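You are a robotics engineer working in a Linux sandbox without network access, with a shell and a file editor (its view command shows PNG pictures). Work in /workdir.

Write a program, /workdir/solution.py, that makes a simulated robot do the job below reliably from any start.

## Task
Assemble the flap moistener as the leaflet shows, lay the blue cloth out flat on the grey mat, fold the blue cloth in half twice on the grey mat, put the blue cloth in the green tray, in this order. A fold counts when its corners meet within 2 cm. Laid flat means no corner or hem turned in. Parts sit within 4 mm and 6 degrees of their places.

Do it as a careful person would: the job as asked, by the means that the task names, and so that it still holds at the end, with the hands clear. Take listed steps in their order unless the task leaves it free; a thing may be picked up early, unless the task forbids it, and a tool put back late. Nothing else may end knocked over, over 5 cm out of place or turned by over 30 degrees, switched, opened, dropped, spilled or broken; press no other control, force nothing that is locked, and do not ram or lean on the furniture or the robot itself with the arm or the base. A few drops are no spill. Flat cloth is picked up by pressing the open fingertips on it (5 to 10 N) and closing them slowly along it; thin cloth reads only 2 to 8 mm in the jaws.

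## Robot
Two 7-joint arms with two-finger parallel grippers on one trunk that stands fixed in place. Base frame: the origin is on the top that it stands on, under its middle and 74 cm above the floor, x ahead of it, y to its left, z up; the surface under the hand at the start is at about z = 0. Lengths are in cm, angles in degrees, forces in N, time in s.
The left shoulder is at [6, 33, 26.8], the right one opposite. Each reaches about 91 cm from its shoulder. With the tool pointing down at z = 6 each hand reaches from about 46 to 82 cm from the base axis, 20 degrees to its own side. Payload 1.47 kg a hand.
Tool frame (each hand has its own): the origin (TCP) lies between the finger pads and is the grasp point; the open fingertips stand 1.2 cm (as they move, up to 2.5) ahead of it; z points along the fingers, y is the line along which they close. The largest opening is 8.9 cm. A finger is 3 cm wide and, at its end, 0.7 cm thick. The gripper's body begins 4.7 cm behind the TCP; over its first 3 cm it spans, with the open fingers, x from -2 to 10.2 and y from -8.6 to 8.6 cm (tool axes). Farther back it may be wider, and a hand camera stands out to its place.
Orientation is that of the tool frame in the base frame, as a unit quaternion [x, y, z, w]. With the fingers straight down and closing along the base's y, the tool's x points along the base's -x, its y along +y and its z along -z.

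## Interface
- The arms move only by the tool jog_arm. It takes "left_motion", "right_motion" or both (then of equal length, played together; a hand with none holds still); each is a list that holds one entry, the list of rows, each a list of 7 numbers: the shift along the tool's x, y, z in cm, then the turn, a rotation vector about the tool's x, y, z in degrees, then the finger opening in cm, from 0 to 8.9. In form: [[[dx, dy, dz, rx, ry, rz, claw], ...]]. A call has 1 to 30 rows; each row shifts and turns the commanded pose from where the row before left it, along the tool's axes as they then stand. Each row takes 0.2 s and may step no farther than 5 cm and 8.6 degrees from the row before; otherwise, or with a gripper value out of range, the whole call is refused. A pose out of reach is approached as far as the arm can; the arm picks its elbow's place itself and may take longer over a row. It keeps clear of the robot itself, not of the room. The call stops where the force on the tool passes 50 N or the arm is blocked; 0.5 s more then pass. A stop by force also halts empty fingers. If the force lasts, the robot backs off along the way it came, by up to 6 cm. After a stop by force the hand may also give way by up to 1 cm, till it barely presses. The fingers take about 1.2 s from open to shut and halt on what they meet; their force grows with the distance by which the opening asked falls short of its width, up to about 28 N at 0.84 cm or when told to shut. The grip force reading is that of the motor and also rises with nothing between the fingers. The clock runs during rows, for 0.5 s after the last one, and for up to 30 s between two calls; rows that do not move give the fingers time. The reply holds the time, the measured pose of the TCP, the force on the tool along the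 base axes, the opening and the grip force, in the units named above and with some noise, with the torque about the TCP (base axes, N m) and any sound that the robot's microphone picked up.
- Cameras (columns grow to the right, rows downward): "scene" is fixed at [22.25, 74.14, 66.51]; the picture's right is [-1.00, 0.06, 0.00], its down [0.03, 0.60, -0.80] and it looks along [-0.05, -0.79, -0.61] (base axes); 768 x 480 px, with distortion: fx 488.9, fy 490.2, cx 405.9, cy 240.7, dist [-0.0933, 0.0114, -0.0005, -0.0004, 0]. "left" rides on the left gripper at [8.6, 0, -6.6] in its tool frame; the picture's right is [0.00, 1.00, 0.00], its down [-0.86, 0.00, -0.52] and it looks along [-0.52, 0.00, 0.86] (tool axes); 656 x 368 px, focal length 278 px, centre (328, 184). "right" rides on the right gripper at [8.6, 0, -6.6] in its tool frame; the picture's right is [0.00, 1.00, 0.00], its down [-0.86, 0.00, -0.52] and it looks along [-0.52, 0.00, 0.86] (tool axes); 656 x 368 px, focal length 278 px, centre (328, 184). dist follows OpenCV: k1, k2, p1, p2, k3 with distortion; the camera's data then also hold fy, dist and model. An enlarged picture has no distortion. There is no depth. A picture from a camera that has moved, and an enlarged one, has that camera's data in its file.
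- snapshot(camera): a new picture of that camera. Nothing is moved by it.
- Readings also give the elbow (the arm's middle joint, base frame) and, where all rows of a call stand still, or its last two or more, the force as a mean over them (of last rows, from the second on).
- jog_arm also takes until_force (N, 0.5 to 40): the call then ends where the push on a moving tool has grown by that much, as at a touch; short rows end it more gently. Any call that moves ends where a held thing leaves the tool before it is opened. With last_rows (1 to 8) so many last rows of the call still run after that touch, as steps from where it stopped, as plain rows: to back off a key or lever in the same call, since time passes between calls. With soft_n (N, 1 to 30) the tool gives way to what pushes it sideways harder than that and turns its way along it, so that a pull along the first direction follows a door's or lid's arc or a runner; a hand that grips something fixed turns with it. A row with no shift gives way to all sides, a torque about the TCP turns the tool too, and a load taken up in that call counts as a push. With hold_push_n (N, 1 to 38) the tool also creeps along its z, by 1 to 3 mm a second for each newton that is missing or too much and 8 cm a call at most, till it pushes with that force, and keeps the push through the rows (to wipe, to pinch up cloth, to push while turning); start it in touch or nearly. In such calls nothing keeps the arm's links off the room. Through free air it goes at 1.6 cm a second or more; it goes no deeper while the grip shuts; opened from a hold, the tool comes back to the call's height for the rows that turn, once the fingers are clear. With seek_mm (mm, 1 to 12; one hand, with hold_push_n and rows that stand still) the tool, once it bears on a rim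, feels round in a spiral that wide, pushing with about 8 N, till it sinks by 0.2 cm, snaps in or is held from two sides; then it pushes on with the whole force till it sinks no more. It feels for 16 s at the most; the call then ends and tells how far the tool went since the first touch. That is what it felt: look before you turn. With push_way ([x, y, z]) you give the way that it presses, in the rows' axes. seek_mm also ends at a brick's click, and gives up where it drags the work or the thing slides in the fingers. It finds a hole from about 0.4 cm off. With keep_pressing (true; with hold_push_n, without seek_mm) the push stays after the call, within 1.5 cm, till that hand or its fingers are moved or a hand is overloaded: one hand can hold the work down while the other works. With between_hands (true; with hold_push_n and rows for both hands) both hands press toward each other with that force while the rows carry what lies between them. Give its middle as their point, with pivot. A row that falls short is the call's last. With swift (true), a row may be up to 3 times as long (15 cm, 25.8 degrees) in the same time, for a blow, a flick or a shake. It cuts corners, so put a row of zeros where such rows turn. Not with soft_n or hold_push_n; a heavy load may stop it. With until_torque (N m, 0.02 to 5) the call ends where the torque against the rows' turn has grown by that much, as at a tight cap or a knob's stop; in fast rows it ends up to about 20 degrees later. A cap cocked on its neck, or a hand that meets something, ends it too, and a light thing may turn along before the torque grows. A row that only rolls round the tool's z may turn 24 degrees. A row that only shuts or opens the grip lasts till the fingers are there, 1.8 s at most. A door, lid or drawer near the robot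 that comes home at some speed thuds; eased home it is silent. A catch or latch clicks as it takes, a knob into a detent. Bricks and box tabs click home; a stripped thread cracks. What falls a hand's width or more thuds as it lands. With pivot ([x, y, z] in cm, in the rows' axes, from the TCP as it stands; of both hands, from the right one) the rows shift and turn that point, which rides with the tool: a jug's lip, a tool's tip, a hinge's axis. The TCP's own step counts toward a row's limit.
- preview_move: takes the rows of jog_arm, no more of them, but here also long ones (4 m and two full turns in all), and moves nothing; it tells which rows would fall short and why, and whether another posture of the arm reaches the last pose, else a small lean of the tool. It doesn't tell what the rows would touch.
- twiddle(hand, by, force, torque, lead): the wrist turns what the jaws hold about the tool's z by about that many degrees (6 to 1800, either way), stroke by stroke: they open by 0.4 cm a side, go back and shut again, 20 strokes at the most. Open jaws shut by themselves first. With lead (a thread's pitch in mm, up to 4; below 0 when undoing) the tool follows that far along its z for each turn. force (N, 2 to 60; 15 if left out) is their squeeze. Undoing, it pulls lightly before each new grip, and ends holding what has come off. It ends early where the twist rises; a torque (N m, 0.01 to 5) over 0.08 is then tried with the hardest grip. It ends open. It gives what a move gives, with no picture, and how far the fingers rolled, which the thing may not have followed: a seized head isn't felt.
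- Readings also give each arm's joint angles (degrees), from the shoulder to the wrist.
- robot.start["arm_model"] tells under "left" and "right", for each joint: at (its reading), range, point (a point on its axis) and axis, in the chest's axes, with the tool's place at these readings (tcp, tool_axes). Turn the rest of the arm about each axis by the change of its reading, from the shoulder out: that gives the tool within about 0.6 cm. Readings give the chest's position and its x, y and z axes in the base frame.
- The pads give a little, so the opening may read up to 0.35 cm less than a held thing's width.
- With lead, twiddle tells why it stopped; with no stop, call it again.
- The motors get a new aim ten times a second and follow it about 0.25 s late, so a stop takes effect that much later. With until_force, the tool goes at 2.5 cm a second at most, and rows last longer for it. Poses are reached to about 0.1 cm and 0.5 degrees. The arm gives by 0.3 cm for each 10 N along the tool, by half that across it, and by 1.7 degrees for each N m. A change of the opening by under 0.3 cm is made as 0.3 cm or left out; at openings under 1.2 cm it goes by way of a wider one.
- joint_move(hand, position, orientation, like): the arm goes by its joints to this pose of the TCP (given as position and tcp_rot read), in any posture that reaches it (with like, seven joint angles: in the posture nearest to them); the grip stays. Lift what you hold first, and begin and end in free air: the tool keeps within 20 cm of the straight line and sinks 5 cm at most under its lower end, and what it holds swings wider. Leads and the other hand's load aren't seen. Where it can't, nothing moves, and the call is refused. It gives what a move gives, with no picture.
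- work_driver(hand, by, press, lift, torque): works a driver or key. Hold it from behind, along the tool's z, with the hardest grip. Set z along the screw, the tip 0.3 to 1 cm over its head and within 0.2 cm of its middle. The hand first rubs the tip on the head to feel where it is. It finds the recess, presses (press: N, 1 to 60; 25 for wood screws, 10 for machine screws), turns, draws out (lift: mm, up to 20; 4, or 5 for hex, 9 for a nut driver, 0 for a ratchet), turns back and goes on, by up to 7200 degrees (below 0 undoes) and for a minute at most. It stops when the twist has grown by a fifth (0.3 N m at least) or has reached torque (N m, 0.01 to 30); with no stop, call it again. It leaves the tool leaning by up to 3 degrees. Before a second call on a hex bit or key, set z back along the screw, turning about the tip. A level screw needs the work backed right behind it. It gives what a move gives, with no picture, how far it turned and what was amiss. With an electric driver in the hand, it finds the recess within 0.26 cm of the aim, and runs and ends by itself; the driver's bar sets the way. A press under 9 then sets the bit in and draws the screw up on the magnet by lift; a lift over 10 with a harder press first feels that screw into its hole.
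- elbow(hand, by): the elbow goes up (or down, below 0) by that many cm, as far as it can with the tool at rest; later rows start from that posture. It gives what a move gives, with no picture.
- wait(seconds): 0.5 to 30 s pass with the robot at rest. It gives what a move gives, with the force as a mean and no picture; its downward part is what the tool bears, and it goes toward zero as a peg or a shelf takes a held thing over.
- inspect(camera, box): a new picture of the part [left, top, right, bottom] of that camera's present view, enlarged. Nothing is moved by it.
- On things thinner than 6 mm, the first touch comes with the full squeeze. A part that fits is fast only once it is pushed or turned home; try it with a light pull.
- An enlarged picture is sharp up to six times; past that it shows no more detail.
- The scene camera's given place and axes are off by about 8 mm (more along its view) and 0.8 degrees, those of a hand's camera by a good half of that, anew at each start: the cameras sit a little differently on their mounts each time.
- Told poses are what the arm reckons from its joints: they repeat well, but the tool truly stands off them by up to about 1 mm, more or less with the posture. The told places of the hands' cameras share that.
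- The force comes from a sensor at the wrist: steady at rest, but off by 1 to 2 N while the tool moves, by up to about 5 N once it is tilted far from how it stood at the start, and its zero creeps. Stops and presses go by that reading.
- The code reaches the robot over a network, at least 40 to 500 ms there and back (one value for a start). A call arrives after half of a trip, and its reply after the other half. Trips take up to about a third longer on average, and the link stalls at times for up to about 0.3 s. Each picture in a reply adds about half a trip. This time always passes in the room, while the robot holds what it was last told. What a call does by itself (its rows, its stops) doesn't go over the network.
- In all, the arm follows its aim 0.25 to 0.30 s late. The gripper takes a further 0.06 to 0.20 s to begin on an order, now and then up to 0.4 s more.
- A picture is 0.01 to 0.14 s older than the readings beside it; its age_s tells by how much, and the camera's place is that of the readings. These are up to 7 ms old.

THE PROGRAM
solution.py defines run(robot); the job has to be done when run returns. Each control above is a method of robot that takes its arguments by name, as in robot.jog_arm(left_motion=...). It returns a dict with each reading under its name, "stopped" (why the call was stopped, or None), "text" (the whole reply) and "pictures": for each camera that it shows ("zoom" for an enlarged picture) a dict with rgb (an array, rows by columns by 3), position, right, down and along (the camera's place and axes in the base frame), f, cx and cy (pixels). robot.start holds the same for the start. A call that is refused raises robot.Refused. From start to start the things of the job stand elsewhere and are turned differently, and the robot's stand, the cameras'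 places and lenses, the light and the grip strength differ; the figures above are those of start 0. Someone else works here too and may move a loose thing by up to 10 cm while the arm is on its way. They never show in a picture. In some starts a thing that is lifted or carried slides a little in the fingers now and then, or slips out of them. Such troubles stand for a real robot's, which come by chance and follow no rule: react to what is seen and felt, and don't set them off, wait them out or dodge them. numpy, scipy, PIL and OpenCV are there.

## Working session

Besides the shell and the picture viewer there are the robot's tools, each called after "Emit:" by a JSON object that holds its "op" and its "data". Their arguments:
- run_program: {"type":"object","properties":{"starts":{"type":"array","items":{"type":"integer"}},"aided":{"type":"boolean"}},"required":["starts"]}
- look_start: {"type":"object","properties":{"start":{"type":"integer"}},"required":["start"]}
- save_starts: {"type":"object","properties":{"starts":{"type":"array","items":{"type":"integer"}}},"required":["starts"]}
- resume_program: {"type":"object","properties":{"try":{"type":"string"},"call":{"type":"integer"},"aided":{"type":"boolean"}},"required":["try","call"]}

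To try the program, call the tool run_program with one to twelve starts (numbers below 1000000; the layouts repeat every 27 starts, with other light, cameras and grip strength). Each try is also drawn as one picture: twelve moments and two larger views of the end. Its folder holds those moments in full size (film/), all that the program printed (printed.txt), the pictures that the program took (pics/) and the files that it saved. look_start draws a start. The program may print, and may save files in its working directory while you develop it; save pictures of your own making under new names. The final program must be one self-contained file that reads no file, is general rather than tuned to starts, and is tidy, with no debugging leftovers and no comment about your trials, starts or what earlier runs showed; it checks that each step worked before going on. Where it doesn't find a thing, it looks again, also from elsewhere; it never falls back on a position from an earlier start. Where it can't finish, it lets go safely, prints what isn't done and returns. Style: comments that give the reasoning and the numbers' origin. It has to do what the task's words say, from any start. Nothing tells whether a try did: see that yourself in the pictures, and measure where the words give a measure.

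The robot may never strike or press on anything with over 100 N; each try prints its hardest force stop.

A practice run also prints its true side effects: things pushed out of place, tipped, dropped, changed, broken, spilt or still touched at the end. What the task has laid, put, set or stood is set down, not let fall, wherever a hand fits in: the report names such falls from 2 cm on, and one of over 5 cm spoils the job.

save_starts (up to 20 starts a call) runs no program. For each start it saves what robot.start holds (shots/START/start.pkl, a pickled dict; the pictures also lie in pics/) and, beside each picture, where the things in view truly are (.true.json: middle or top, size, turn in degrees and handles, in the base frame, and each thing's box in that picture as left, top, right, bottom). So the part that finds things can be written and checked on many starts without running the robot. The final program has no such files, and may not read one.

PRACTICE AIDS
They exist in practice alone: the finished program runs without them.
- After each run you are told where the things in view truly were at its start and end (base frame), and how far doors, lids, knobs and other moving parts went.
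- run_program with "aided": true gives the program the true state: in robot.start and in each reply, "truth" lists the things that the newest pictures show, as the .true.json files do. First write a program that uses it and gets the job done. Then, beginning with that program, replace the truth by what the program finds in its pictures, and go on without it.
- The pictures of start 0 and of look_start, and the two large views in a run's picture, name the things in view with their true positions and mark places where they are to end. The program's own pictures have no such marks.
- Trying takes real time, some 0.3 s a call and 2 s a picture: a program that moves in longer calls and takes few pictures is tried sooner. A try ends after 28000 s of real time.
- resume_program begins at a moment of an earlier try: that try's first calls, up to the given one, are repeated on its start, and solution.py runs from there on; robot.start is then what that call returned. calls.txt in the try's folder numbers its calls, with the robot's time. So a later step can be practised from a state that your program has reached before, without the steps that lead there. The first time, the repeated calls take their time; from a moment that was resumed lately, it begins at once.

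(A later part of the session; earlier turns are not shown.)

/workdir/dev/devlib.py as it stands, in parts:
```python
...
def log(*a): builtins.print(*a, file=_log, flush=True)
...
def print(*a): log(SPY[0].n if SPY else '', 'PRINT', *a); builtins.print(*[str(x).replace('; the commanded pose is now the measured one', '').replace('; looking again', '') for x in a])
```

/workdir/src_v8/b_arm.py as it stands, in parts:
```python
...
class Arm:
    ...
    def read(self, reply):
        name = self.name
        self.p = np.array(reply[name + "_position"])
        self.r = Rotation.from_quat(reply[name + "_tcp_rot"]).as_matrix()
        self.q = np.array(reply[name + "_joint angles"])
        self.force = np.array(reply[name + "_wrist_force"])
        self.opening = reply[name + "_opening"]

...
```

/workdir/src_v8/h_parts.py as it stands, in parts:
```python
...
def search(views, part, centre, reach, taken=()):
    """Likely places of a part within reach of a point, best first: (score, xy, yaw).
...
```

```bash
cd /workdir; cat src/c_robot.py; cat dev/which_start.py | cut -c1-200; cat dev/full.py dev/tail.py | cut -c1-220
```

```text
class Rig:
    """Both arms, with what is known of the things round them."""

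    def __init__(self, robot):
        self.robot = robot
        self.arms = {name: Arm(name, robot.start) for name in HANDS}
        self.obstacles = {}

    def other(self, arm):
        return self.arms["left" if arm.name == "right" else "right"]

    # ---- clearance ----

    def clearance(self, arm, q, opening, skip=(), other=None, load=None):
        """The least gap of the arm in posture q to the room, the mast, itself and `other`.

        `other` holds the other arm's spheres and `load` those of a held thing, in tool axes.
        Gaps to the robot count 1 cm less, as its own guard keeps about that margin.
        """
        if q is None:
            return -99.0
        links, body, fingers = arm.spheres(q, opening)
        hand = np.vstack([body, fingers])
        if load is not None or arm.halts:
            p, r = arm.chain(q)[:2]
        if load is not None:
            hand = np.vstack([hand, np.c_[load[:, :3] @ r.T + p, load[:, 3]]])
        moving = np.vstack([links[arm.link_of >= 2], hand])
        least = min(gap(moving, MAST), gap(hand, links[arm.link_of <= 3]),
                    gap(links[arm.link_of == 6], links[arm.link_of <= 2]) + 1.0) - 1.0
        if other is not None:
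            least = min(least, gap(moving, other) - 1.0)
        least = min(least, float((body[:, 2] - body[:, 3]).min()) + 1.0)
        if any(dist(p, halt_p) < 5 and np.trace(r.T @ halt_r) > 2.7 for halt_p, halt_r in arm.halts):
            least = min(least, 0.0)
        for name, thing in self.obstacles.items():
            if name not in skip:
                least = min(least, float((thing.distance(moving[:, :3]) - moving[:, 3]).min()))
        return least

    def free(self, points, skip=()):
        """How far something that lay on these points would be from things, robot and the top's edge."""
        feet = np.vstack([MAST[:1]] + [arm.shape[:1] for arm in self.arms.values()])
        edge = WALL_FROM_MAT + EDGE_FROM_MAT - self.obstacles["wall"].distance(points).max()
        return min(gap(np.c_[points, np.zeros(len(points))], feet), edge,
                   *(thing.distance(points).min() for name, thing in self.obstacles.items()
                     if name not in skip))

    def bulk(self, arm, q=None, opening=None):
        """All of an arm's spheres, as it stands or in posture q, for the other arm to keep off.

        The guard stops an arm about 1.4 cm sooner before the other's base and shoulder.
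        """
        links, body, fingers = arm.spheres(arm.q if q is None else q,
                                           arm.claw if opening is None else opening)
        links[arm.link_of <= 2, 3] += 1.4
        return np.vstack([links, body, fingers])

    def trunk(self, arm):
        """The part of bulk() that stays where it is in any posture."""
        return arm.shape[arm.link_of <= 1] + (0, 0, 0, 1.4)

    def best_posture(self, arm, p, r, opening, skip=(), other=None, enough=2.5):
        """(clearance, posture) for a pose; the elbow swings aside only where that gains room."""
        best = (-99.0, None)
        for swing in (0, 30, -30, 55, -55):
            q = arm.posture(p, r, swing)
            room = self.clearance(arm, q, opening, skip, other)
            room = min(room, enough) - abs(swing) / 40 if swing else room
            if room > best[0]:
                best = (room, q)
            if best[0] >= enough - abs(swing) / 40 or (q is None and dist(p[:2], arm.base) > 30):
                break
        return best

    # ---- calls ----

    def take(self, reply):
        for arm in self.arms.values():
            arm.read(reply)
        return reply

    def jog(self, paths, **options):
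        """Lead one or both hands through {arm: [(position, axes, opening), ...]}.

        Returns why the robot stopped, or None; raises Trouble where an arm fell short.
        """
        count = max(len(path) for path in paths.values())
        for first in range(0, count, 30):
            motions = {}
            for arm, path in paths.items():
                rows = []
                for index in range(first, min(first + 30, count)):
                    p, r, claw = path[min(index, len(path) - 1)]
                    rows.append([*(arm.aim_r.T @ (p - arm.aim_p)).tolist(),
                                 *rotvec(arm.aim_r.T @ r).tolist(), float(claw)])
                    arm.aim_p, arm.aim_r, arm.claw = p, r, claw
                motions[arm.name + "_motion"] = [rows]
            reply = self.take(self.robot.jog_arm(**motions, **options))
            short = "out of reach" in reply["text"]
            astray = [arm for arm in paths if dist(arm.aim_p, arm.p) > 0.7]
            for arm in paths:
                if short or arm in astray or reply["stopped"] or "hold_push_n" in options:
                    arm.aim_p, arm.aim_r = arm.p, arm.r
            if reply["stopped"]:
                return reply["stopped"]
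            if short and astray:
                astray[0].halts.append((astray[0].p, astray[0].r))
                raise Trouble(f"the {astray[0].name} arm cannot reach its aim")
        return None

    @staticmethod
    def line(start, end, step=4.0, count=None):
        """Poses along the straight way between two (position, axes, opening)."""
        (p0, r0, c0), (p1, r1, c1) = start, end
        swing = rotvec(r0.T @ r1)
        count = count or int(max(1, np.ceil(dist(p0, p1) / step),
                                 np.ceil(np.linalg.norm(swing) / 8.0)))
        return [(p0 + (np.asarray(p1) - p0) * s, r0 @ from_rotvec(swing * s), c0 + (c1 - c0) * s)
                for s in np.arange(1, count + 1) / count]

    def move(self, arm, p=None, r=None, claw=None, step=4.0, **options):
        """Go straight to a pose; what is left out stays as it is."""
        claw = arm.claw if claw is None else claw
        end = (arm.aim_p if p is None else np.asarray(p, float),
               arm.aim_r if r is None else r, claw)
        return self.jog({arm: self.line((arm.aim_p, arm.aim_r, claw), end, step)}, **options)

    def move_both(self, stations, step=3.0, **options):
        """Lead hands in step through stations, each {arm: (position, axes, opening)}."""
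        now = {arm: (arm.aim_p, arm.aim_r, arm.claw) for arm in stations[0]}
        paths = {arm: [] for arm in now}
        for station in stations:
            count = max(len(self.line(now[arm], station[arm], step)) for arm in now)
            for arm in now:
                paths[arm] += self.line(now[arm], station[arm], count=count)
            now = station
        return self.jog(paths, **options)

    def settle(self, arm, p, r, within=0.03):
        """Trim the pose until the joints report it: a plain move may end 1 mm and 0.5 deg off."""
        for _ in range(3):
            if dist(arm.p, p) < within and np.linalg.norm(rotvec(arm.r.T @ r)) < 0.3:
                break
            arm.aim_p, arm.aim_r = arm.p, arm.r
            self.move(arm, p, r)

    def repose(self, arm, q):
        """Bring the arm into posture q by its joints."""
        p, r = arm.chain(q)[:2]
        try:
            self.take(self.robot.joint_move(
                hand=arm.name, position=p.tolist(), like=q.tolist(),
                orientation=Rotation.from_matrix(r).as_quat().tolist()))
        except self.robot.Refused as refusal:
            raise Trouble(f"the {arm.name} arm cannot change its posture: {refusal}") from None
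        arm.aim_p, arm.aim_r = (p, r) if dist(p, arm.p) < 0.5 else (arm.p, arm.r)

    # ---- ways through the room ----

    def sweep(self, arm, q0, q1):
        """Postures from q0 to q1, so close together that each is one row from the last."""
        count = 1
        while True:
            qs = np.linspace(q0, q1, count + 1)
            poses = [arm.chain(q)[:2] for q in qs]
            worst = max(max(dist(a[0], b[0]) / 4.2, np.linalg.norm(rotvec(a[1].T @ b[1])) / 7.8)
                        for a, b in zip(poses, poses[1:]))
            if worst <= 1:
                return list(qs[1:])
            count = max(count + 1, int(count * worst))

    def climb(self, arm, q, height, drift):
        """Postures that take the tool up to this height, or None.

        Close to the robot it also drifts forward, out from under the shoulders.
        """
        p, r = arm.chain(q)[:2]
        top, qs = at(p[:2] + (drift * (p[0] < 22), 0), max(height, p[2])), [q]
        if dist(p, top) > 0.2:
            for point in np.linspace(p, top, int(np.ceil(dist(p, top) / 4)) + 1)[1:]:
                qs.append(arm.follow(point, r, qs[-1]))
                if qs[-1] is None:
                    return None
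        return qs

    def route(self, arm, goal, opening, other, skip=(), load=None):
        """Postures of the lowest safe way, up, across by the joints and down; or None."""
        def room(q):
            return self.clearance(arm, q, opening, skip, other, load)

        start = arm.follow(arm.aim_p, arm.aim_r, arm.q)
        start = arm.q if start is None else start
        # Close to its ends the way may be as tight as they are.
        at_start, at_goal = min(room(start) - 0.5, 2.0), min(room(goal) - 0.5, 2.0)
        low = min(arm.p[2], arm.chain(goal)[0][2])
        best, heights = (-1.2, None), [h for h in (7, 9, 11, 14, 18, 24, 31, 38, 45) if h > low + 1]
        for drift, height in itertools.product((0, 12), [low] + heights):
            rise, fall = (self.climb(arm, q, height, drift) for q in (start, goal))
            if rise is None or fall is None:
                continue
            upright = min(min(map(room, rise)) - at_start, min(map(room, fall)) - at_goal)
            for across in self.crossings(arm, rise[-1], fall[-1]):
                if min(arm.chain(q)[0][2] for q in across) < min(height - 1.0, 14):
                    continue
                spare = min(upright, min(map(room, across)) - max(min(at_start, at_goal), 1.0))
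                if spare > best[0]:
                    best = (spare, rise[1:] + across + fall[-2::-1])
                if spare >= 0:
                    return best[1]
        return best[1]

    def crossings(self, arm, q0, q1):
        """Ways between two postures: direct, then bowed outward round the mast or the base."""
        middle = (q0 + q1) / 2
        p, r = arm.chain(middle)[:2]
        p[2] = max(p[2], min(arm.chain(q)[0][2] for q in (q0, q1)))
        out = at(unit(p[:2] - arm.base), 0)
        for shift in (0 * out, 6 * out, -6 * out, 12 * out, np.array([12.0, 0, 0])):
            via = arm.follow(p + shift, r, middle)
            if via is not None:
                yield self.sweep(arm, q0, via) + self.sweep(arm, via, q1)

    def fixed_bulk(self, arm):
        """The spheres of an arm that others must go round: an idle arm makes way but its base."""
        return self.bulk(arm) if arm.busy else self.trunk(arm)

    def make_way(self, arm, spheres, always=False):
        """Swing an idle arm aside, unless it is well clear of these spheres already."""
        def aside(q, enough):
            """The shoulder cannot get far, but its bulge can be turned away."""
            _, shoulder, rest = np.split(self.bulk(arm, q), np.searchsorted(arm.link_of, (2, 3)))
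            return min(gap(rest, spheres), enough) + 5 * min(gap(shoulder[1:], spheres) - 3.0, 0)

        if arm.busy or (aside(arm.q, 8) == 8 and not always):
            return
        other, parks = self.bulk(self.other(arm)), []
        for bearing, radius in itertools.product(range(-135, 136, 15), (30, 40)):
            pose = at(arm.base + radius * way(bearing), 36), hand_down(bearing)
            q = arm.posture(*pose)
            if self.clearance(arm, q, FULL_OPEN, (), self.trunk(self.other(arm))) > 3:
                parks.append((aside(q, 12) - np.abs(q - arm.q)[:4].max() / 30, q, pose))
        for _, q, pose in sorted(parks, key=lambda park: -park[0])[:8]:
            postures = self.route(arm, q, arm.opening, other)
            if postures is not None:
                return self.drive(arm, postures, (*pose, arm.claw))
        raise Trouble(f"the {arm.name} arm cannot make way")

    def regroup(self):
        """After trouble: lift both hands and park them well apart, to begin afresh from there."""
        for arm in self.arms.values():
            arm.busy = False
            self.withdraw(arm)
        waiting = sorted(self.arms.values(), key=lambda arm: -dist(arm.p[:2], arm.base))
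        for arm in waiting * 2:
            with contextlib.suppress(Trouble):
                if arm in waiting:
                    self.make_way(arm, self.bulk(self.other(arm)), always=True)
                    waiting.remove(arm)

    def travel(self, arm, p, r, claw=None, skip=(), load=None, also_clear=None):
        """Take the hand to a pose anywhere, round the known obstacles and the other arm."""
        claw = arm.claw if claw is None else claw
        p, widest, other = np.asarray(p, float), max(claw, arm.opening), self.other(arm)
        goal = self.best_posture(arm, p, r, claw, skip, self.fixed_bulk(other))[1]
        postures = None if goal is None else self.route(
            arm, goal, widest, self.fixed_bulk(other), skip, load)
        if postures is not None and not other.busy:
            swept = [self.bulk(arm, q, widest) for q in postures[::-2]]
            self.make_way(other, np.vstack(swept + ([] if also_clear is None else [also_clear])))
            postures = self.route(arm, goal, widest, self.bulk(other), skip, load)
        if postures is None:
            raise Trouble(f"the {arm.name} arm has no free way to {np.round(p)}")
        self.drive(arm, postures, (p, r, claw))

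    def drive(self, arm, postures, end):
        path = [(*arm.chain(q)[:2], end[2]) for q in postures[:-1]] + [end]
        path = [pose for a, b in zip([(arm.aim_p, arm.aim_r, end[2])] + path, path)
                for pose in self.line(a, b, 4.8)]
        stopped = self.jog({arm: path})
        if stopped:
            raise Trouble(stopped)
        # The robot picks the elbow's place itself; bring it back where it has wandered.
        if abs(arm.q[2] - postures[-1][2]) > 22 and arm.p[2] > 12 and not arm.busy:
            with contextlib.suppress(Trouble):
                self.repose(arm, postures[-1])

    def withdraw(self, arm, height=12.0):
        """Take a hand up and out of a tight place, by short steps toward more room."""
        other = self.bulk(self.other(arm))
        steps = [3 * UP] + [at(way(angle) * 3, rise) for rise in (3, 0) for angle in range(0, 360, 45)]

        def room(p):
            return min(self.clearance(arm, arm.follow(p, arm.r, arm.q), arm.claw, (), other), 2.0)

        for _ in range(10):
            if arm.p[2] > height and room(arm.p) > 1:
                return
            step = max(steps, key=lambda step: room(arm.p + step) + step[2] / 5)
            try:
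                self.move(arm, arm.p + step, arm.r, until_force=8)
            except Trouble:
                steps = [other_step for other_step in steps if other_step is not step]

    # ---- looking ----

    def look(self, arm, points=None):
        """A view from this hand's camera; enlarged to these points, if any are given."""
        if points is None:
            picture = self.robot.snapshot(camera=arm.name)["pictures"][arm.name]
        else:
            box = arm.frame_round(points)
            picture = self.robot.inspect(camera=arm.name, box=box)["pictures"]["zoom"]
        own, other = arm.spheres(arm.q, arm.opening)[0][arm.link_of <= 4], self.other(arm)
        view = View(picture, arm, np.vstack([MAST, own, *other.spheres(other.q, other.opening)]))
        if "leaflet" in self.obstacles:
            hide_leaflet(view, self.obstacles["leaflet"])
        return view

    def look_down(self, points, distance, enlarge=False, not_from=None):
        """Take an idle hand to where its camera shows these points well, and return its view."""
        middle, options = np.mean(points, axis=0), []
        for arm in [arm for arm in self.arms.values() if not arm.busy]:
            other = self.fixed_bulk(self.other(arm))
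            for side, tilt in itertools.product(range(0, 360, 30), (0, 12, 24)):
                # The fingers fill the foot of the picture, so the points go 7 degrees higher up.
                r = hand_down(side, CAMERA_LEAN - 7 - tilt)
                eye = middle - distance * (r @ turn((0, 1, 0), 7 - CAMERA_LEAN))[:, 2]
                p = eye - r @ CAMERA_AT
                q = arm.posture(p, r)
                room = self.clearance(arm, q, FULL_OPEN, (), other)
                if room < 1.5 or (not_from is not None and dist(eye, not_from) < distance / 4):
                    continue
                sight = np.vstack([beads(eye + (x - eye) * 0.3, x + UP * 2, 1.5) for x in points])
                robot = np.vstack([MAST, other, self.bulk(arm, q)[:np.sum(arm.link_of <= 4)]])
                score = (min(room, 3) + min(gap(sight, robot), 0) - tilt / 20
                         - np.abs(q - arm.q).max() / 80 - max(abs(q[6]) - 110, 0) / 30)
                options.append((score, arm, p, r, sight))
        for _, arm, p, r, sight in sorted(options, key=lambda option: -option[0])[:4]:
            try:
                self.travel(arm, p, r, FULL_OPEN, also_clear=sight)
                return self.look(arm, points if enlarge else None)
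            except Trouble:
                continue
        raise Trouble(f"no hand gets a view of {np.round(middle)}")


STARTS = {0: (-3.42, 37.16, -52.13), 1: (12.82, 36.76, -28.11), 2: (14.65, 37.19, -12.08), 3: (-7.21, 6.85, -73.03), 4: (13.66, 34.68, -18.17), 5: (12.71, 41.25, -20.9), 6: (51.1, 45.77, 6.99), 7: (4.
def which(robot): return min(STARTS, key=lambda s: abs(STARTS[s][0] - robot.start['left_position'][1]) + abs(STARTS[s][1] - robot.start['right_position'][0]) + abs(STARTS[s][2] - robot.start['right_po
def Kc(): return np.array(SPY[0].T['blue cloth']['own_corners'])
def report(tag, folds):
    if 'blue cloth' not in SPY[0].T: return
    k = Kc(); D = np.linalg.norm(k[:, None] - k[None], axis=2); X = np.linalg.norm(k[:, None, :2] - k[None, :, :2], axis=2)
    if folds == 2: log('  ##', tag, 'D %.1f xy %.1f' % (D.max(), X.max()))
    elif folds == 1:
        ps = min((((0, 1), (2, 3)), ((0, 3), (1, 2))), key=lambda ps: D[ps[0]] + D[ps[1]]); log('  ##', tag, 'D', *['%.1f (xy %.1f)' % (D[p], X[p]) for p in ps])
_l2 = ClothHands.look
def _look2(s, *a):
    r = _l2(s, *a)
    if getattr(s, 'ways', None): report('folds %d carried %d ways %s misfit %.1f' % (len(s.ways), s.carried, [round(heading(w)) for w in s.ways], s.misfit(r)), len(s.ways))
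    return r
ClothHands.look = _look2
_wrap(Folder, 'fold', lambda s, a, r: 'toward %.0f lean %s' % (heading(a[3]), [np.round(np.degrees(a[1][7][x][1][:2, 2] @ np.array([a[3], left_of(a[3])]).T * -1)) for x in s.arms]))
_wrap(Folder, 'carry', lambda s, a, r: '')
_wrap(Folder, 'halve', lambda s, a, r: 'bed %s %d' % (a[3][1][1].round(), a[3][1][2]))
_wrap(ClothHands, 'stroke', lambda s, a, r: 'K %s' % r if s.ways else None)
_wrap(Folder, 'plan_next', lambda s, a, r: None if a[2] != -2.5 or sys._getframe(2).f_code.co_name != 'step' else '%.2f' % r[0])
import sys
_survey = survey
def survey(rig):
    mat, views = _survey(rig); RIG.append((rig, mat))
    pickle.dump({h: rig.arms[h].mount for h in HANDS}, open('mounts.pkl', 'wb'))
    return mat, views
RIG = []
_pa = Folder.put_away
def _put_away(s):
    pickle.dump((s.mat, ''), open('mat.pkl', 'wb'))
    pickle.dump({n: (type(o).__name__, o.__dict__) for n, o in s.rig.obstacles.items()}, open('room.pkl', 'wb'))
    log(SPY[0].n, 'CLOTH BEGINS', SPY[0].last['time_s']); _pa(s)
Folder.put_away = _put_away
_run = run
def run(robot):
    _run(Spy(robot))
run = guarded(run)
```

```bash
cd /workdir; ls runs | sed 's/_.*//' | uniq -c | tail -22 | tr '\n' ' '; grep -l "fold toward" runs/*/log.txt | wc -l; grep -B7 -A5 "fold toward" runs/071_start13/log.txt | cut -c1-250 | head -40
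```

```text
      1 051       1 052       1 053       1 054       1 055       8 056       1 057      12 058       1 059       1 060       1 061       1 062       1 063       1 064       1 065       1 066       1 067       1 068       1 069       1 070      12 071      12 072 14
277 release l [36.01 18.56  0.22] -93 8.93
279 slide [37. 21.] -> [36. 19.] by 1 
282 look truth [[29.2, 5.3, 1.1], [29.9, 5.3, 0.5], [29.8, 33.3, 0.3], [29.4, 33.2, 0.4]] 0.5 1.4
282 look area 0.52 long 32 sides [28.52 14.43 28.87 14.74] cut [0.85 0.05 0.09 0.18] over -1.6 hems [0.09, 0.12] 
  ## folds 1 carried 0 ways [180] misfit 0.5 D 0.9 (xy 0.7) 0.4 (xy 0.4)
282 plan_next 1.44 
292 pinch l 0.43 r 0.29 
296 fold toward -89 lean [array([32., 16.]), array([ 23., -23.])] 
296 PRINT cloth: the cloth is not to be seen; looking again
304 look truth [[29.1, 5.4, 1.0], [29.7, 5.4, 0.5], [37.7, 18.2, 1.2], [31.3, 6.1, 2.1]] 0.26 3.6
304 look area 0.26 long 20 sides [14.13 14.24 14.33 14.65] cut [0.37 0.02 0.18 0.39] over -1.7 hems [1.66, 1.69, 1.74] 
  ## folds 2 carried 0 ways [-179, -89] misfit 0.5 D 15.4 xy 15.4
308 release r [30.69  6.62  0.51] 135 8.93
```

```bash
cd /workdir; cat dev/devlib.py | cut -c1-240
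```

```text
# ---- DEV ONLY ----
import builtins, pickle, time
_log = open('log.txt', 'w')
np.set_printoptions(precision=2, suppress=True, linewidth=200)
def log(*a): builtins.print(*a, file=_log, flush=True)
class Spy:
    def __init__(s, robot):
        s._r = robot; s.start = robot.start; s.Refused = robot.Refused; s.T = {}; s.n = 0; s.calls = open('spy.txt', 'w'); s.t0 = time.time(); s.note(robot.start); s.pics = []
        s.keep('start', robot.start); SPY.append(s)
    def note(s, r):
        for x in r.get('truth', []): s.T.setdefault(x['name'], {}).update(x)
        if 'left_position' in r: s.last = r
    def keep(s, tag, r):
        for c, p in r.get('pictures', {}).items():
            q = {k: v for k, v in p.items() if k != 'rgb'}; q['png'] = cv2.imencode('.png', p['rgb'][..., ::-1])[1]
            s.pics.append(dict(n=s.n, tag=tag, cam=c, pic=q, truth=r.get('truth'), read={k: v for k, v in s.last.items() if k.startswith(('left_', 'right_', 'time'))}))
            pickle.dump(s.pics[-1], open('pics.pkl', 'ab'))
    def __getattr__(s, name):
        f = getattr(s._r, name)
        def call(**k):
            s.n += 1
            try: r = f(**k)
            except s._r.Refused as e:
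                builtins.print(s.n, name, 'REFUSED', e, file=s.calls, flush=True); raise
            s.note(r); s.keep(k.get('camera', name), r)
            hs = [h for h in HANDS if h + '_motion' in k or k.get('hand') == h]
            o = {a: b for a, b in k.items() if not a.endswith('_motion') and a not in ('position', 'orientation', 'like', 'hand')}
            msg = [x[:170] for x in r['text'].split('\n') if 'left_position' in r and not x.startswith(('left_', 'right_', 'chest', 'time_s')) and 'joints allow' not in x]
            builtins.print(s.n, '%.0f' % (time.time() - s.t0), r.get('time_s', ''), name, o, *['%s%d p%s f%s o%s q%s' % (h[0].upper(), len(k[h + '_motion'][0]) if h + '_motion' in k else 0, r[h + '_position'], r[h + '_wrist_force'], r[h + '
            return r
        return call
def truth_obstacles(rig, T):
    for n, x in T.items():
        if 'centre' in x and 'size' in x and 'cloth' not in n:
            sz = x['size'] if n != 'white roller' else [3.8, 8.8, 4.2]
            rig.obstacles[n] = Box(x['centre'][:2], x['yaw'], sz[0], sz[1], x['foot_top_z'][1])
    if 'grey mat' in T and 'moistener leaflet' in T:
        m = np.array(T['grey mat']['top'][:2]); n = way(T['grey mat']['yaw'] + 90)
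        if n @ (np.array(T['moistener leaflet']['centre'][:2]) - m) < 0: n = -n
        rig.obstacles['wall'] = Wall(m + 48.5 * n, n)
def cam_pose(eye, side, lean=0.0):
    r = hand_down(side, CAMERA_LEAN - lean)
    return np.asarray(eye, float) - r @ CAMERA_AT, r
def guarded(f):
    def run(robot):
        try: f(robot)
        except Exception as e:
            import traceback; log(traceback.format_exc()[-1200:]); builtins.print('EXC', repr(e)[:100])
    return run

def _wrap(cls, name, show):
    f = getattr(cls, name)
    def g(self, *a, **k):
        t0 = time.process_time(); r = f(self, *a, **k); m = show(self, a, r)
        if m is not None: log(SPY[0].n, name, m, '(%.0fs)' % (time.process_time() - t0) if time.process_time() - t0 > 3 else '')
        return r
    setattr(cls, name, g)
SPY = []
FITS = open('fits.pkl', 'wb')
def _fit(s, a, r):
    p = s.part; pts = s.edges(np.zeros(6))[0] @ p.r.T + p.p; u = s.view.project(pts)
    pickle.dump(dict(n=SPY[0].n, name=p.name, share=s.share, u=u, shown=s.view.shows(u)), FITS); FITS.flush()
    return '%s %.2f %s yaw %.1f tilt %.1f moved %s' % (p.name, s.share, p.p, p.yaw, np.degrees(np.arccos(min(p.r[2, 2], 1))), (p.middle() - s.middle) @ s.axes)
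_wrap(Fit, 'adopt', _fit)
_wrap(Assembly, 'take', lambda s, a, r: '%s %s pitch %s open %s' % (a[0].name, r[0].name, r[1], r[0].opening))
_wrap(Assembly, 'insert', lambda s, a, r: '%s %s' % (a[1].name, r))
_wrap(Assembly, 'in_place', lambda s, a, r: '%s %s %s' % (a[0].name, r, (a[0].p - s.seat_of(a[0])) @ s.bearer(a[0]).r))
_wrap(Assembly, 'slide', lambda s, a, r: '%s %s %s' % (a[0].name, a[1:], r))
_wrap(Assembly, 'make_room', lambda s, a, r: '')
_wrap(Assembly, 'hunt', lambda s, a, r: a[0].name)
def print(*a): log(SPY[0].n if SPY else '', 'PRINT', *a); builtins.print(*[str(x).replace('; the commanded pose is now the measured one', '').replace('; looking again', '') for x in a])
```

```bash
cd /workdir/dev; cat > folds.py <<'EOF'
import sys, glob, re, ast, numpy as np
np.set_printoptions(precision=1, suppress=True)
for f in sorted(sum((glob.glob('../runs/%s*/log.txt' % r) for r in sys.argv[1:]), [])):
    L = open(f).read().split('\n')
    for i, l in enumerate(L):
        if 'fold toward' not in l: continue
        pre = next((x for x in L[i::-1] if 'look truth' in x), None); post = next((x for x in L[i:] if 'look truth' in x), None)
        pin = next(x for x in L[i::-1] if ' pinch ' in x)
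        if not pre or not post: continue
        K, K2 = [np.array(ast.literal_eval(re.search(r'\[\[.*\]\]', x).group(0))) for x in (pre, post)]
        t = np.radians(float(re.search(r'toward (-?\d+)', l).group(1))); out = np.array([np.cos(t), np.sin(t)])
        o = np.argsort(K[:, :2] @ out); a, b = o[:2]
        up, lo = (a, b) if K[a, 2] > K[b, 2] else (b, a)
        m = re.search(r'ways \[(-?\d+)', next(x for x in L[i::-1] if '## folds 1' in x)); w = np.radians(float(m.group(1))) if m else 0; w0 = np.array([np.cos(w), np.sin(w)])
        d = K[up, :2] - K[lo, :2]; X = np.linalg.norm(K2[:, None, :2] - K2[None, :, :2], axis=2)
        far = K2[o[2:], :2].mean(0)
        print(f[8:-8], l.split()[0], 'up', up, 'z', K[[up, lo], 2], 'upper overhang: hem %.1f side %.1f' % (d @ w0, -d @ out), '|', pin.split('pinch')[1][:15], '| gap %.1f  up %.1f lo %.1f' % (X.max(), np.linalg.norm(K2[up, :2] - far), np.linalg.norm(K2[lo, :2] - far)), l.split('lean')[1].replace('array', ''))
EOF
python3 folds.py 05 07
```

```text
Traceback (most recent call last):
  File "/workdir/dev/folds.py", line 8, in <module>
    pin = next(x for x in L[i::-1] if ' pinch ' in x)
StopIteration
```

```bash
cd /workdir/dev; sed -i "s/if ' pinch ' in x)/if ' pinch ' in x) if any(' pinch ' in x for x in L[:i]) else 'pinch ?'/; s/next(x for x in L\[i::-1\] if '## folds 1' in x))/next((x for x in L[i::-1] if '## folds 1' in x), ''))/" folds.py; python3 folds.py 056 058 07
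```

```text
058_start13 349 up 1 z [0.9 0.8] upper overhang: hem 0.2 side 0.7 |  ? | gap 27.7  up 13.9 lo 13.7  [([-19., -19.]), ([-0., -0.])] 
058_start13 378 up 0 z [1.4 0.1] upper overhang: hem 0.8 side -0.1 |  ? | gap 2.1  up 1.1 lo 1.5  [([32., 17.]), ([ 32., -14.])] 
058_start13 563 up 3 z [1.  0.3] upper overhang: hem 0.7 side -0.7 |  ? | gap 28.1  up 13.8 lo 13.2  [([-19., -19.]), ([ 10., -10.])] 
058_start15 536 up 3 z [0.6 0.1] upper overhang: hem -5.4 side -1.3 |  ? | gap 28.3  up 13.9 lo 12.4  [([ -3., -34.]), ([18., -1.])] 
058_start19 235 up 0 z [0.6 0.1] upper overhang: hem -28.6 side 0.0 |  ? | gap 26.9  up 12.8 lo 13.3  [([ 19., -19.]), ([-0., -0.])] 
058_start19 272 up 1 z [0.9 0.8] upper overhang: hem 0.1 side -0.2 |  ? | gap 1.4  up 0.7 lo 0.8  [([ 32., -14.]), ([32., 17.])] 
058_start21 272 up 1 z [1.1 0.1] upper overhang: hem -0.6 side 0.9 |  ? | gap 28.3  up 13.5 lo 14.0  [([-19., -19.]), ([16., 16.])] 
058_start21 312 up 1 z [0.1 0.1] upper overhang: hem 2.7 side -0.8 |  ? | gap 13.0  up 0.8 lo 12.5  [([33., 16.]), ([ 32., -14.])] 
058_start21 526 up 1 z [2.  0.1] upper overhang: hem 0.8 side -0.8 |  ? | gap 27.9  up 14.1 lo 13.0  [([-19., -19.]), ([ 6., 25.])] 
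058_start3 499 up 0 z [0.1 0.1] upper overhang: hem 1.1 side -1.2 |  ? | gap 1.9  up 1.4 lo 1.2  [([ -3., -34.]), ([33., 17.])] 
071_start0 240 up 0 z [0.1 0.1] upper overhang: hem -0.3 side -0.1 |  l 0.32 r 0.43  | gap 4.0  up 3.5 lo 1.6  [([ 23., -23.]), ([33.,  4.])] 
071_start13 296 up 3 z [0.4 0.3] upper overhang: hem 0.4 side -0.1 |  l 0.43 r 0.29  | gap 15.4  up 2.0 lo 15.3  [([32., 16.]), ([ 23., -23.])] 
071_start15 483 up 3 z [1.2 0.1] upper overhang: hem -0.3 side -1.3 |  l 0.32 r 0.48  | gap 1.5  up 0.8 lo 1.2  [([ 23., -23.]), ([-0.,  4.])] 
071_start20 444 up 0 z [0.5 0.4] upper overhang: hem 0.5 side 0.4 |  l 0.47 r 0.25  | gap 1.8  up 1.3 lo 1.2  [([33.,  4.]), ([ 14., -32.])] 
071_start20 711 up 0 z [1.  0.1] upper overhang: hem 0.4 side 0.5 |  l 0.31 r 0.19  | gap 19.4  up 1.6 lo 19.1  [([33.,  4.]), ([ 13., -32.])] 
071_start3 325 up 3 z [1.2 0.1] upper overhang: hem -1.3 side -0.9 |  l 0.40 r 0.96  | gap 16.4  up 1.8 lo 14.6  [([ 31., -29.]), ([-0., -0.])] 
071_start3 446 up 3 z [0.9 0.2] upper overhang: hem -0.6 side -0.3 |  l 0.40 r 0.92  | gap 10.4  up 2.0 lo 10.0  [([ 31., -28.]), ([-0., -0.])] 
071_start3 622 up 0 z [1.5 0.9] upper overhang: hem 0.4 side -0.1 |  l 0.24 r 0.32  | gap 2.1  up 1.3 lo 0.9  [([ 31., -29.]), ([-0., -0.])] 
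071_start3 805 up 2 z [1.7 1. ] upper overhang: hem -0.1 side 0.5 |  l 0.68 r 0.28  | gap 2.4  up 0.5 lo 2.3  [([ 31., -28.]), ([-0., -0.])] 
```

```bash
cd /workdir; for d in runs/071_*; do echo "== $d $(tail -1 $d/spy.txt | cut -d' ' -f1)"; grep PRINT $d/log.txt | sed 's/; looking again//; s/; the commanded.*//; s/PRINT //; s/cloth: //; s/the //g' | cut -c1-70 | awk '{n=$1; $1=""; if ($0==p) {printf ",%s", n} else {printf "\n %s: %s", $0, n}; p=$0}'; echo; done | grep -v '^$' | cut -c1-150
```

```text
== runs/071_start0 278
  Done.: 278
== runs/071_start1 816
  cloth does not come taut: 217,333
  cloth has been moved: 469
  cloth is not to be seen: 488,500,512,524,536,548,560,572,584,596,609,622,635,648,661,673,686,699,711,724,737,749,761,774,788,801,814
  Giving up: cloth is not folded in tray.: 816
  Not done: lay cloth flat, fold it and put it in tray.: 816
== runs/071_start13 798
  collar: stopped in row 5 (right hand): held thing left tool: 108
  cloth is not to be seen: 191,296
  cloth slipped out of fingers: 400
  cloth does not come taut: 448
  right arm cannot reach its aim: 545,561
  cloth has been moved: 695,715,735,753,772,790
  Giving up: cloth is not folded in tray.: 798
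  Not done: lay cloth flat, fold it and put it in tray.: 798
== runs/071_start15 525
  cloth has been moved: 264,284,304,324,344
  right arm cannot reach its aim: 366
  cloth has been moved: 397,417,437,457
  Done.: 525
== runs/071_start17 345
  collar: jaws did not shut on collar: 105
  collar: collar is not seen in fingers: 123
  collar: jaws did not shut on collar: 148
  collar: no hand gets a view of [ 11. -12. 4.]: 204,228,252,274
  collar: collar does not go into its place: 335
  Giving up: collar is not in its place.: 345
  Not done: assemble flap moistener; lay cloth flat, fold it and put: 345
== runs/071_start19 846
  cloth has been moved: 408,427,446,465,484,503,522,541,561,580,599,619,637,655,674,692,711,731,760,779,799,819,838
  Giving up: cloth is not folded in tray.: 846
  Not done: lay cloth flat, fold it and put it in tray.: 846
== runs/071_start20 851
  Giving up: cloth is not folded in tray.: 851
  Not done: lay cloth flat, fold it and put it in tray.: 851
== runs/071_start21 891
  wick: wick has slid too far in fingers: 64
  cloth has been moved: 469,489,509,529,549,567,594,613,632,651,670,689,708,727,746,766,785,804,824,843,863,882
  Giving up: cloth is not folded in tray.: 891
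  Not done: lay cloth flat, fold it and put it in tray.: 891
== runs/071_start3 863
  well: well is not seen in fingers: 58
  stopped in row 4 (right hand): held thing left tool: 816
  cloth has been moved: 828,841
  cloth slipped out of fingers: 857
  Giving up: cloth is not folded in tray.: 863
  Not done: lay cloth flat, fold it and put it in tray.: 863
== runs/071_start4 672
  stopped in row 9 (right hand): held thing left tool: 227
  right arm has no free way to [58. 15. 11.]: 611
  Giving up: cloth is not folded in tray.: 669
  Not done: lay cloth flat, fold it and put it in tray.: 672
== runs/071_start6 306
  collar: fingers met something beside collar: 113
  collar: collar is not seen in fingers: 136
  collar: not seen in its place: 233
  collar: jaws did not shut on collar: 240,256,272,285,300
  Giving up: collar is not in its place.: 306
  Not done: assemble flap moistener; lay cloth flat, fold it and put: 306
== runs/071_start8 748
  collar: stopped in row 5 (right hand): held thing left tool: 111
  stopped in row 14 (left hand): arm was blocked (forearm on somethi: 173
  cloth does not come taut: 216
  left arm cannot reach its aim: 251
  cloth does not come taut: 409
  right arm has no free way to [32. 27. 9.]: 656,662,668,674,680,686,692,698,704,710,716,722,728,734,740,746
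  Giving up: cloth is not folded in tray.: 748
  Not done: lay cloth flat, fold it and put it in tray.: 748
```

```bash
cd /workdir; cp -r src src_v9pre; grep -n "halts" src/*.py; sed -n 1,60p src/a_head.py; cd dev; cat ed.py
```

```text
src/b_arm.py:99:        self.halts = []          # poses at which the robot's own guard has stopped this arm
src/c_robot.py:24:        if load is not None or arm.halts:
src/c_robot.py:34:        if any(dist(p, halt_p) < 5 and np.trace(r.T @ halt_r) > 2.7 for halt_p, halt_r in arm.halts):
src/c_robot.py:108:                astray[0].halts.append((astray[0].p, astray[0].r))
"""Assemble the flap moistener, lay the blue cloth flat, fold it twice and put it in the tray.

Lengths are in cm, angles in degrees and forces in N, all in the robot's base frame.
"""
import contextlib
import functools
import itertools
import math

import cv2
import numpy as np
from scipy import ndimage, optimize
from scipy.spatial.distance import cdist
from scipy.spatial.transform import Rotation

UP = np.array([0.0, 0.0, 1.0])
HANDS = ("left", "right")


class Trouble(Exception):
    """A step did not go as planned; the caller looks again and tries anew, or gives up."""


# ---------------------------------------------------------------------------------------------
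# Small geometry
# ---------------------------------------------------------------------------------------------

def unit(v):
    v = np.asarray(v, float)
    return v / max(np.linalg.norm(v), 1e-9)


def dist(a, b):
    return float(np.linalg.norm(np.asarray(a, float) - np.asarray(b, float)))


def wrap(angle, period=360.0):
    return (angle + period / 2) % period - period / 2


def heading(v):
    return float(np.degrees(np.arctan2(v[1], v[0])))


def way(angle):
    """The level unit vector with this heading."""
    return np.array([np.cos(np.radians(angle)), np.sin(np.radians(angle))])


def at(xy, z):
    return np.array([xy[0], xy[1], z], float)


def turn(axis, angle):
    """The matrix of a turn about a unit axis."""
    x, y, z = map(float, axis)
    s, c = math.sin(math.radians(angle)), math.cos(math.radians(angle))
    d = 1 - c
    return np.array([[d * x * x + c, d * x * y - s * z, d * x * z + s * y],
                     [d * x * y + s * z, d * y * y + c, d * y * z - s * x],
def sub(f,a,b):
    f='/workdir/'+f; s=open(f).read(); assert s.count(a)==1,(f,a,s.count(a)); open(f,'w').write(s.replace(a,b))
def cut(f,a,b,new=''):
    f='/workdir/'+f; s=open(f).read(); assert s.count(a)==1,(f,a,s.count(a)); i=s.index(a); j=s.index(b,i) if b else len(s); open(f,'w').write(s[:i]+new+s[j:]); return s[i:j]
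A,B,C,D,E,F,G,H,I,J,K,M=['src/'+x+'.py' for x in 'a_head b_arm c_robot d_camera e_room f_cloth_see g_pair h_parts i_assemble j_cloth k_fold m_run'.split()]
```

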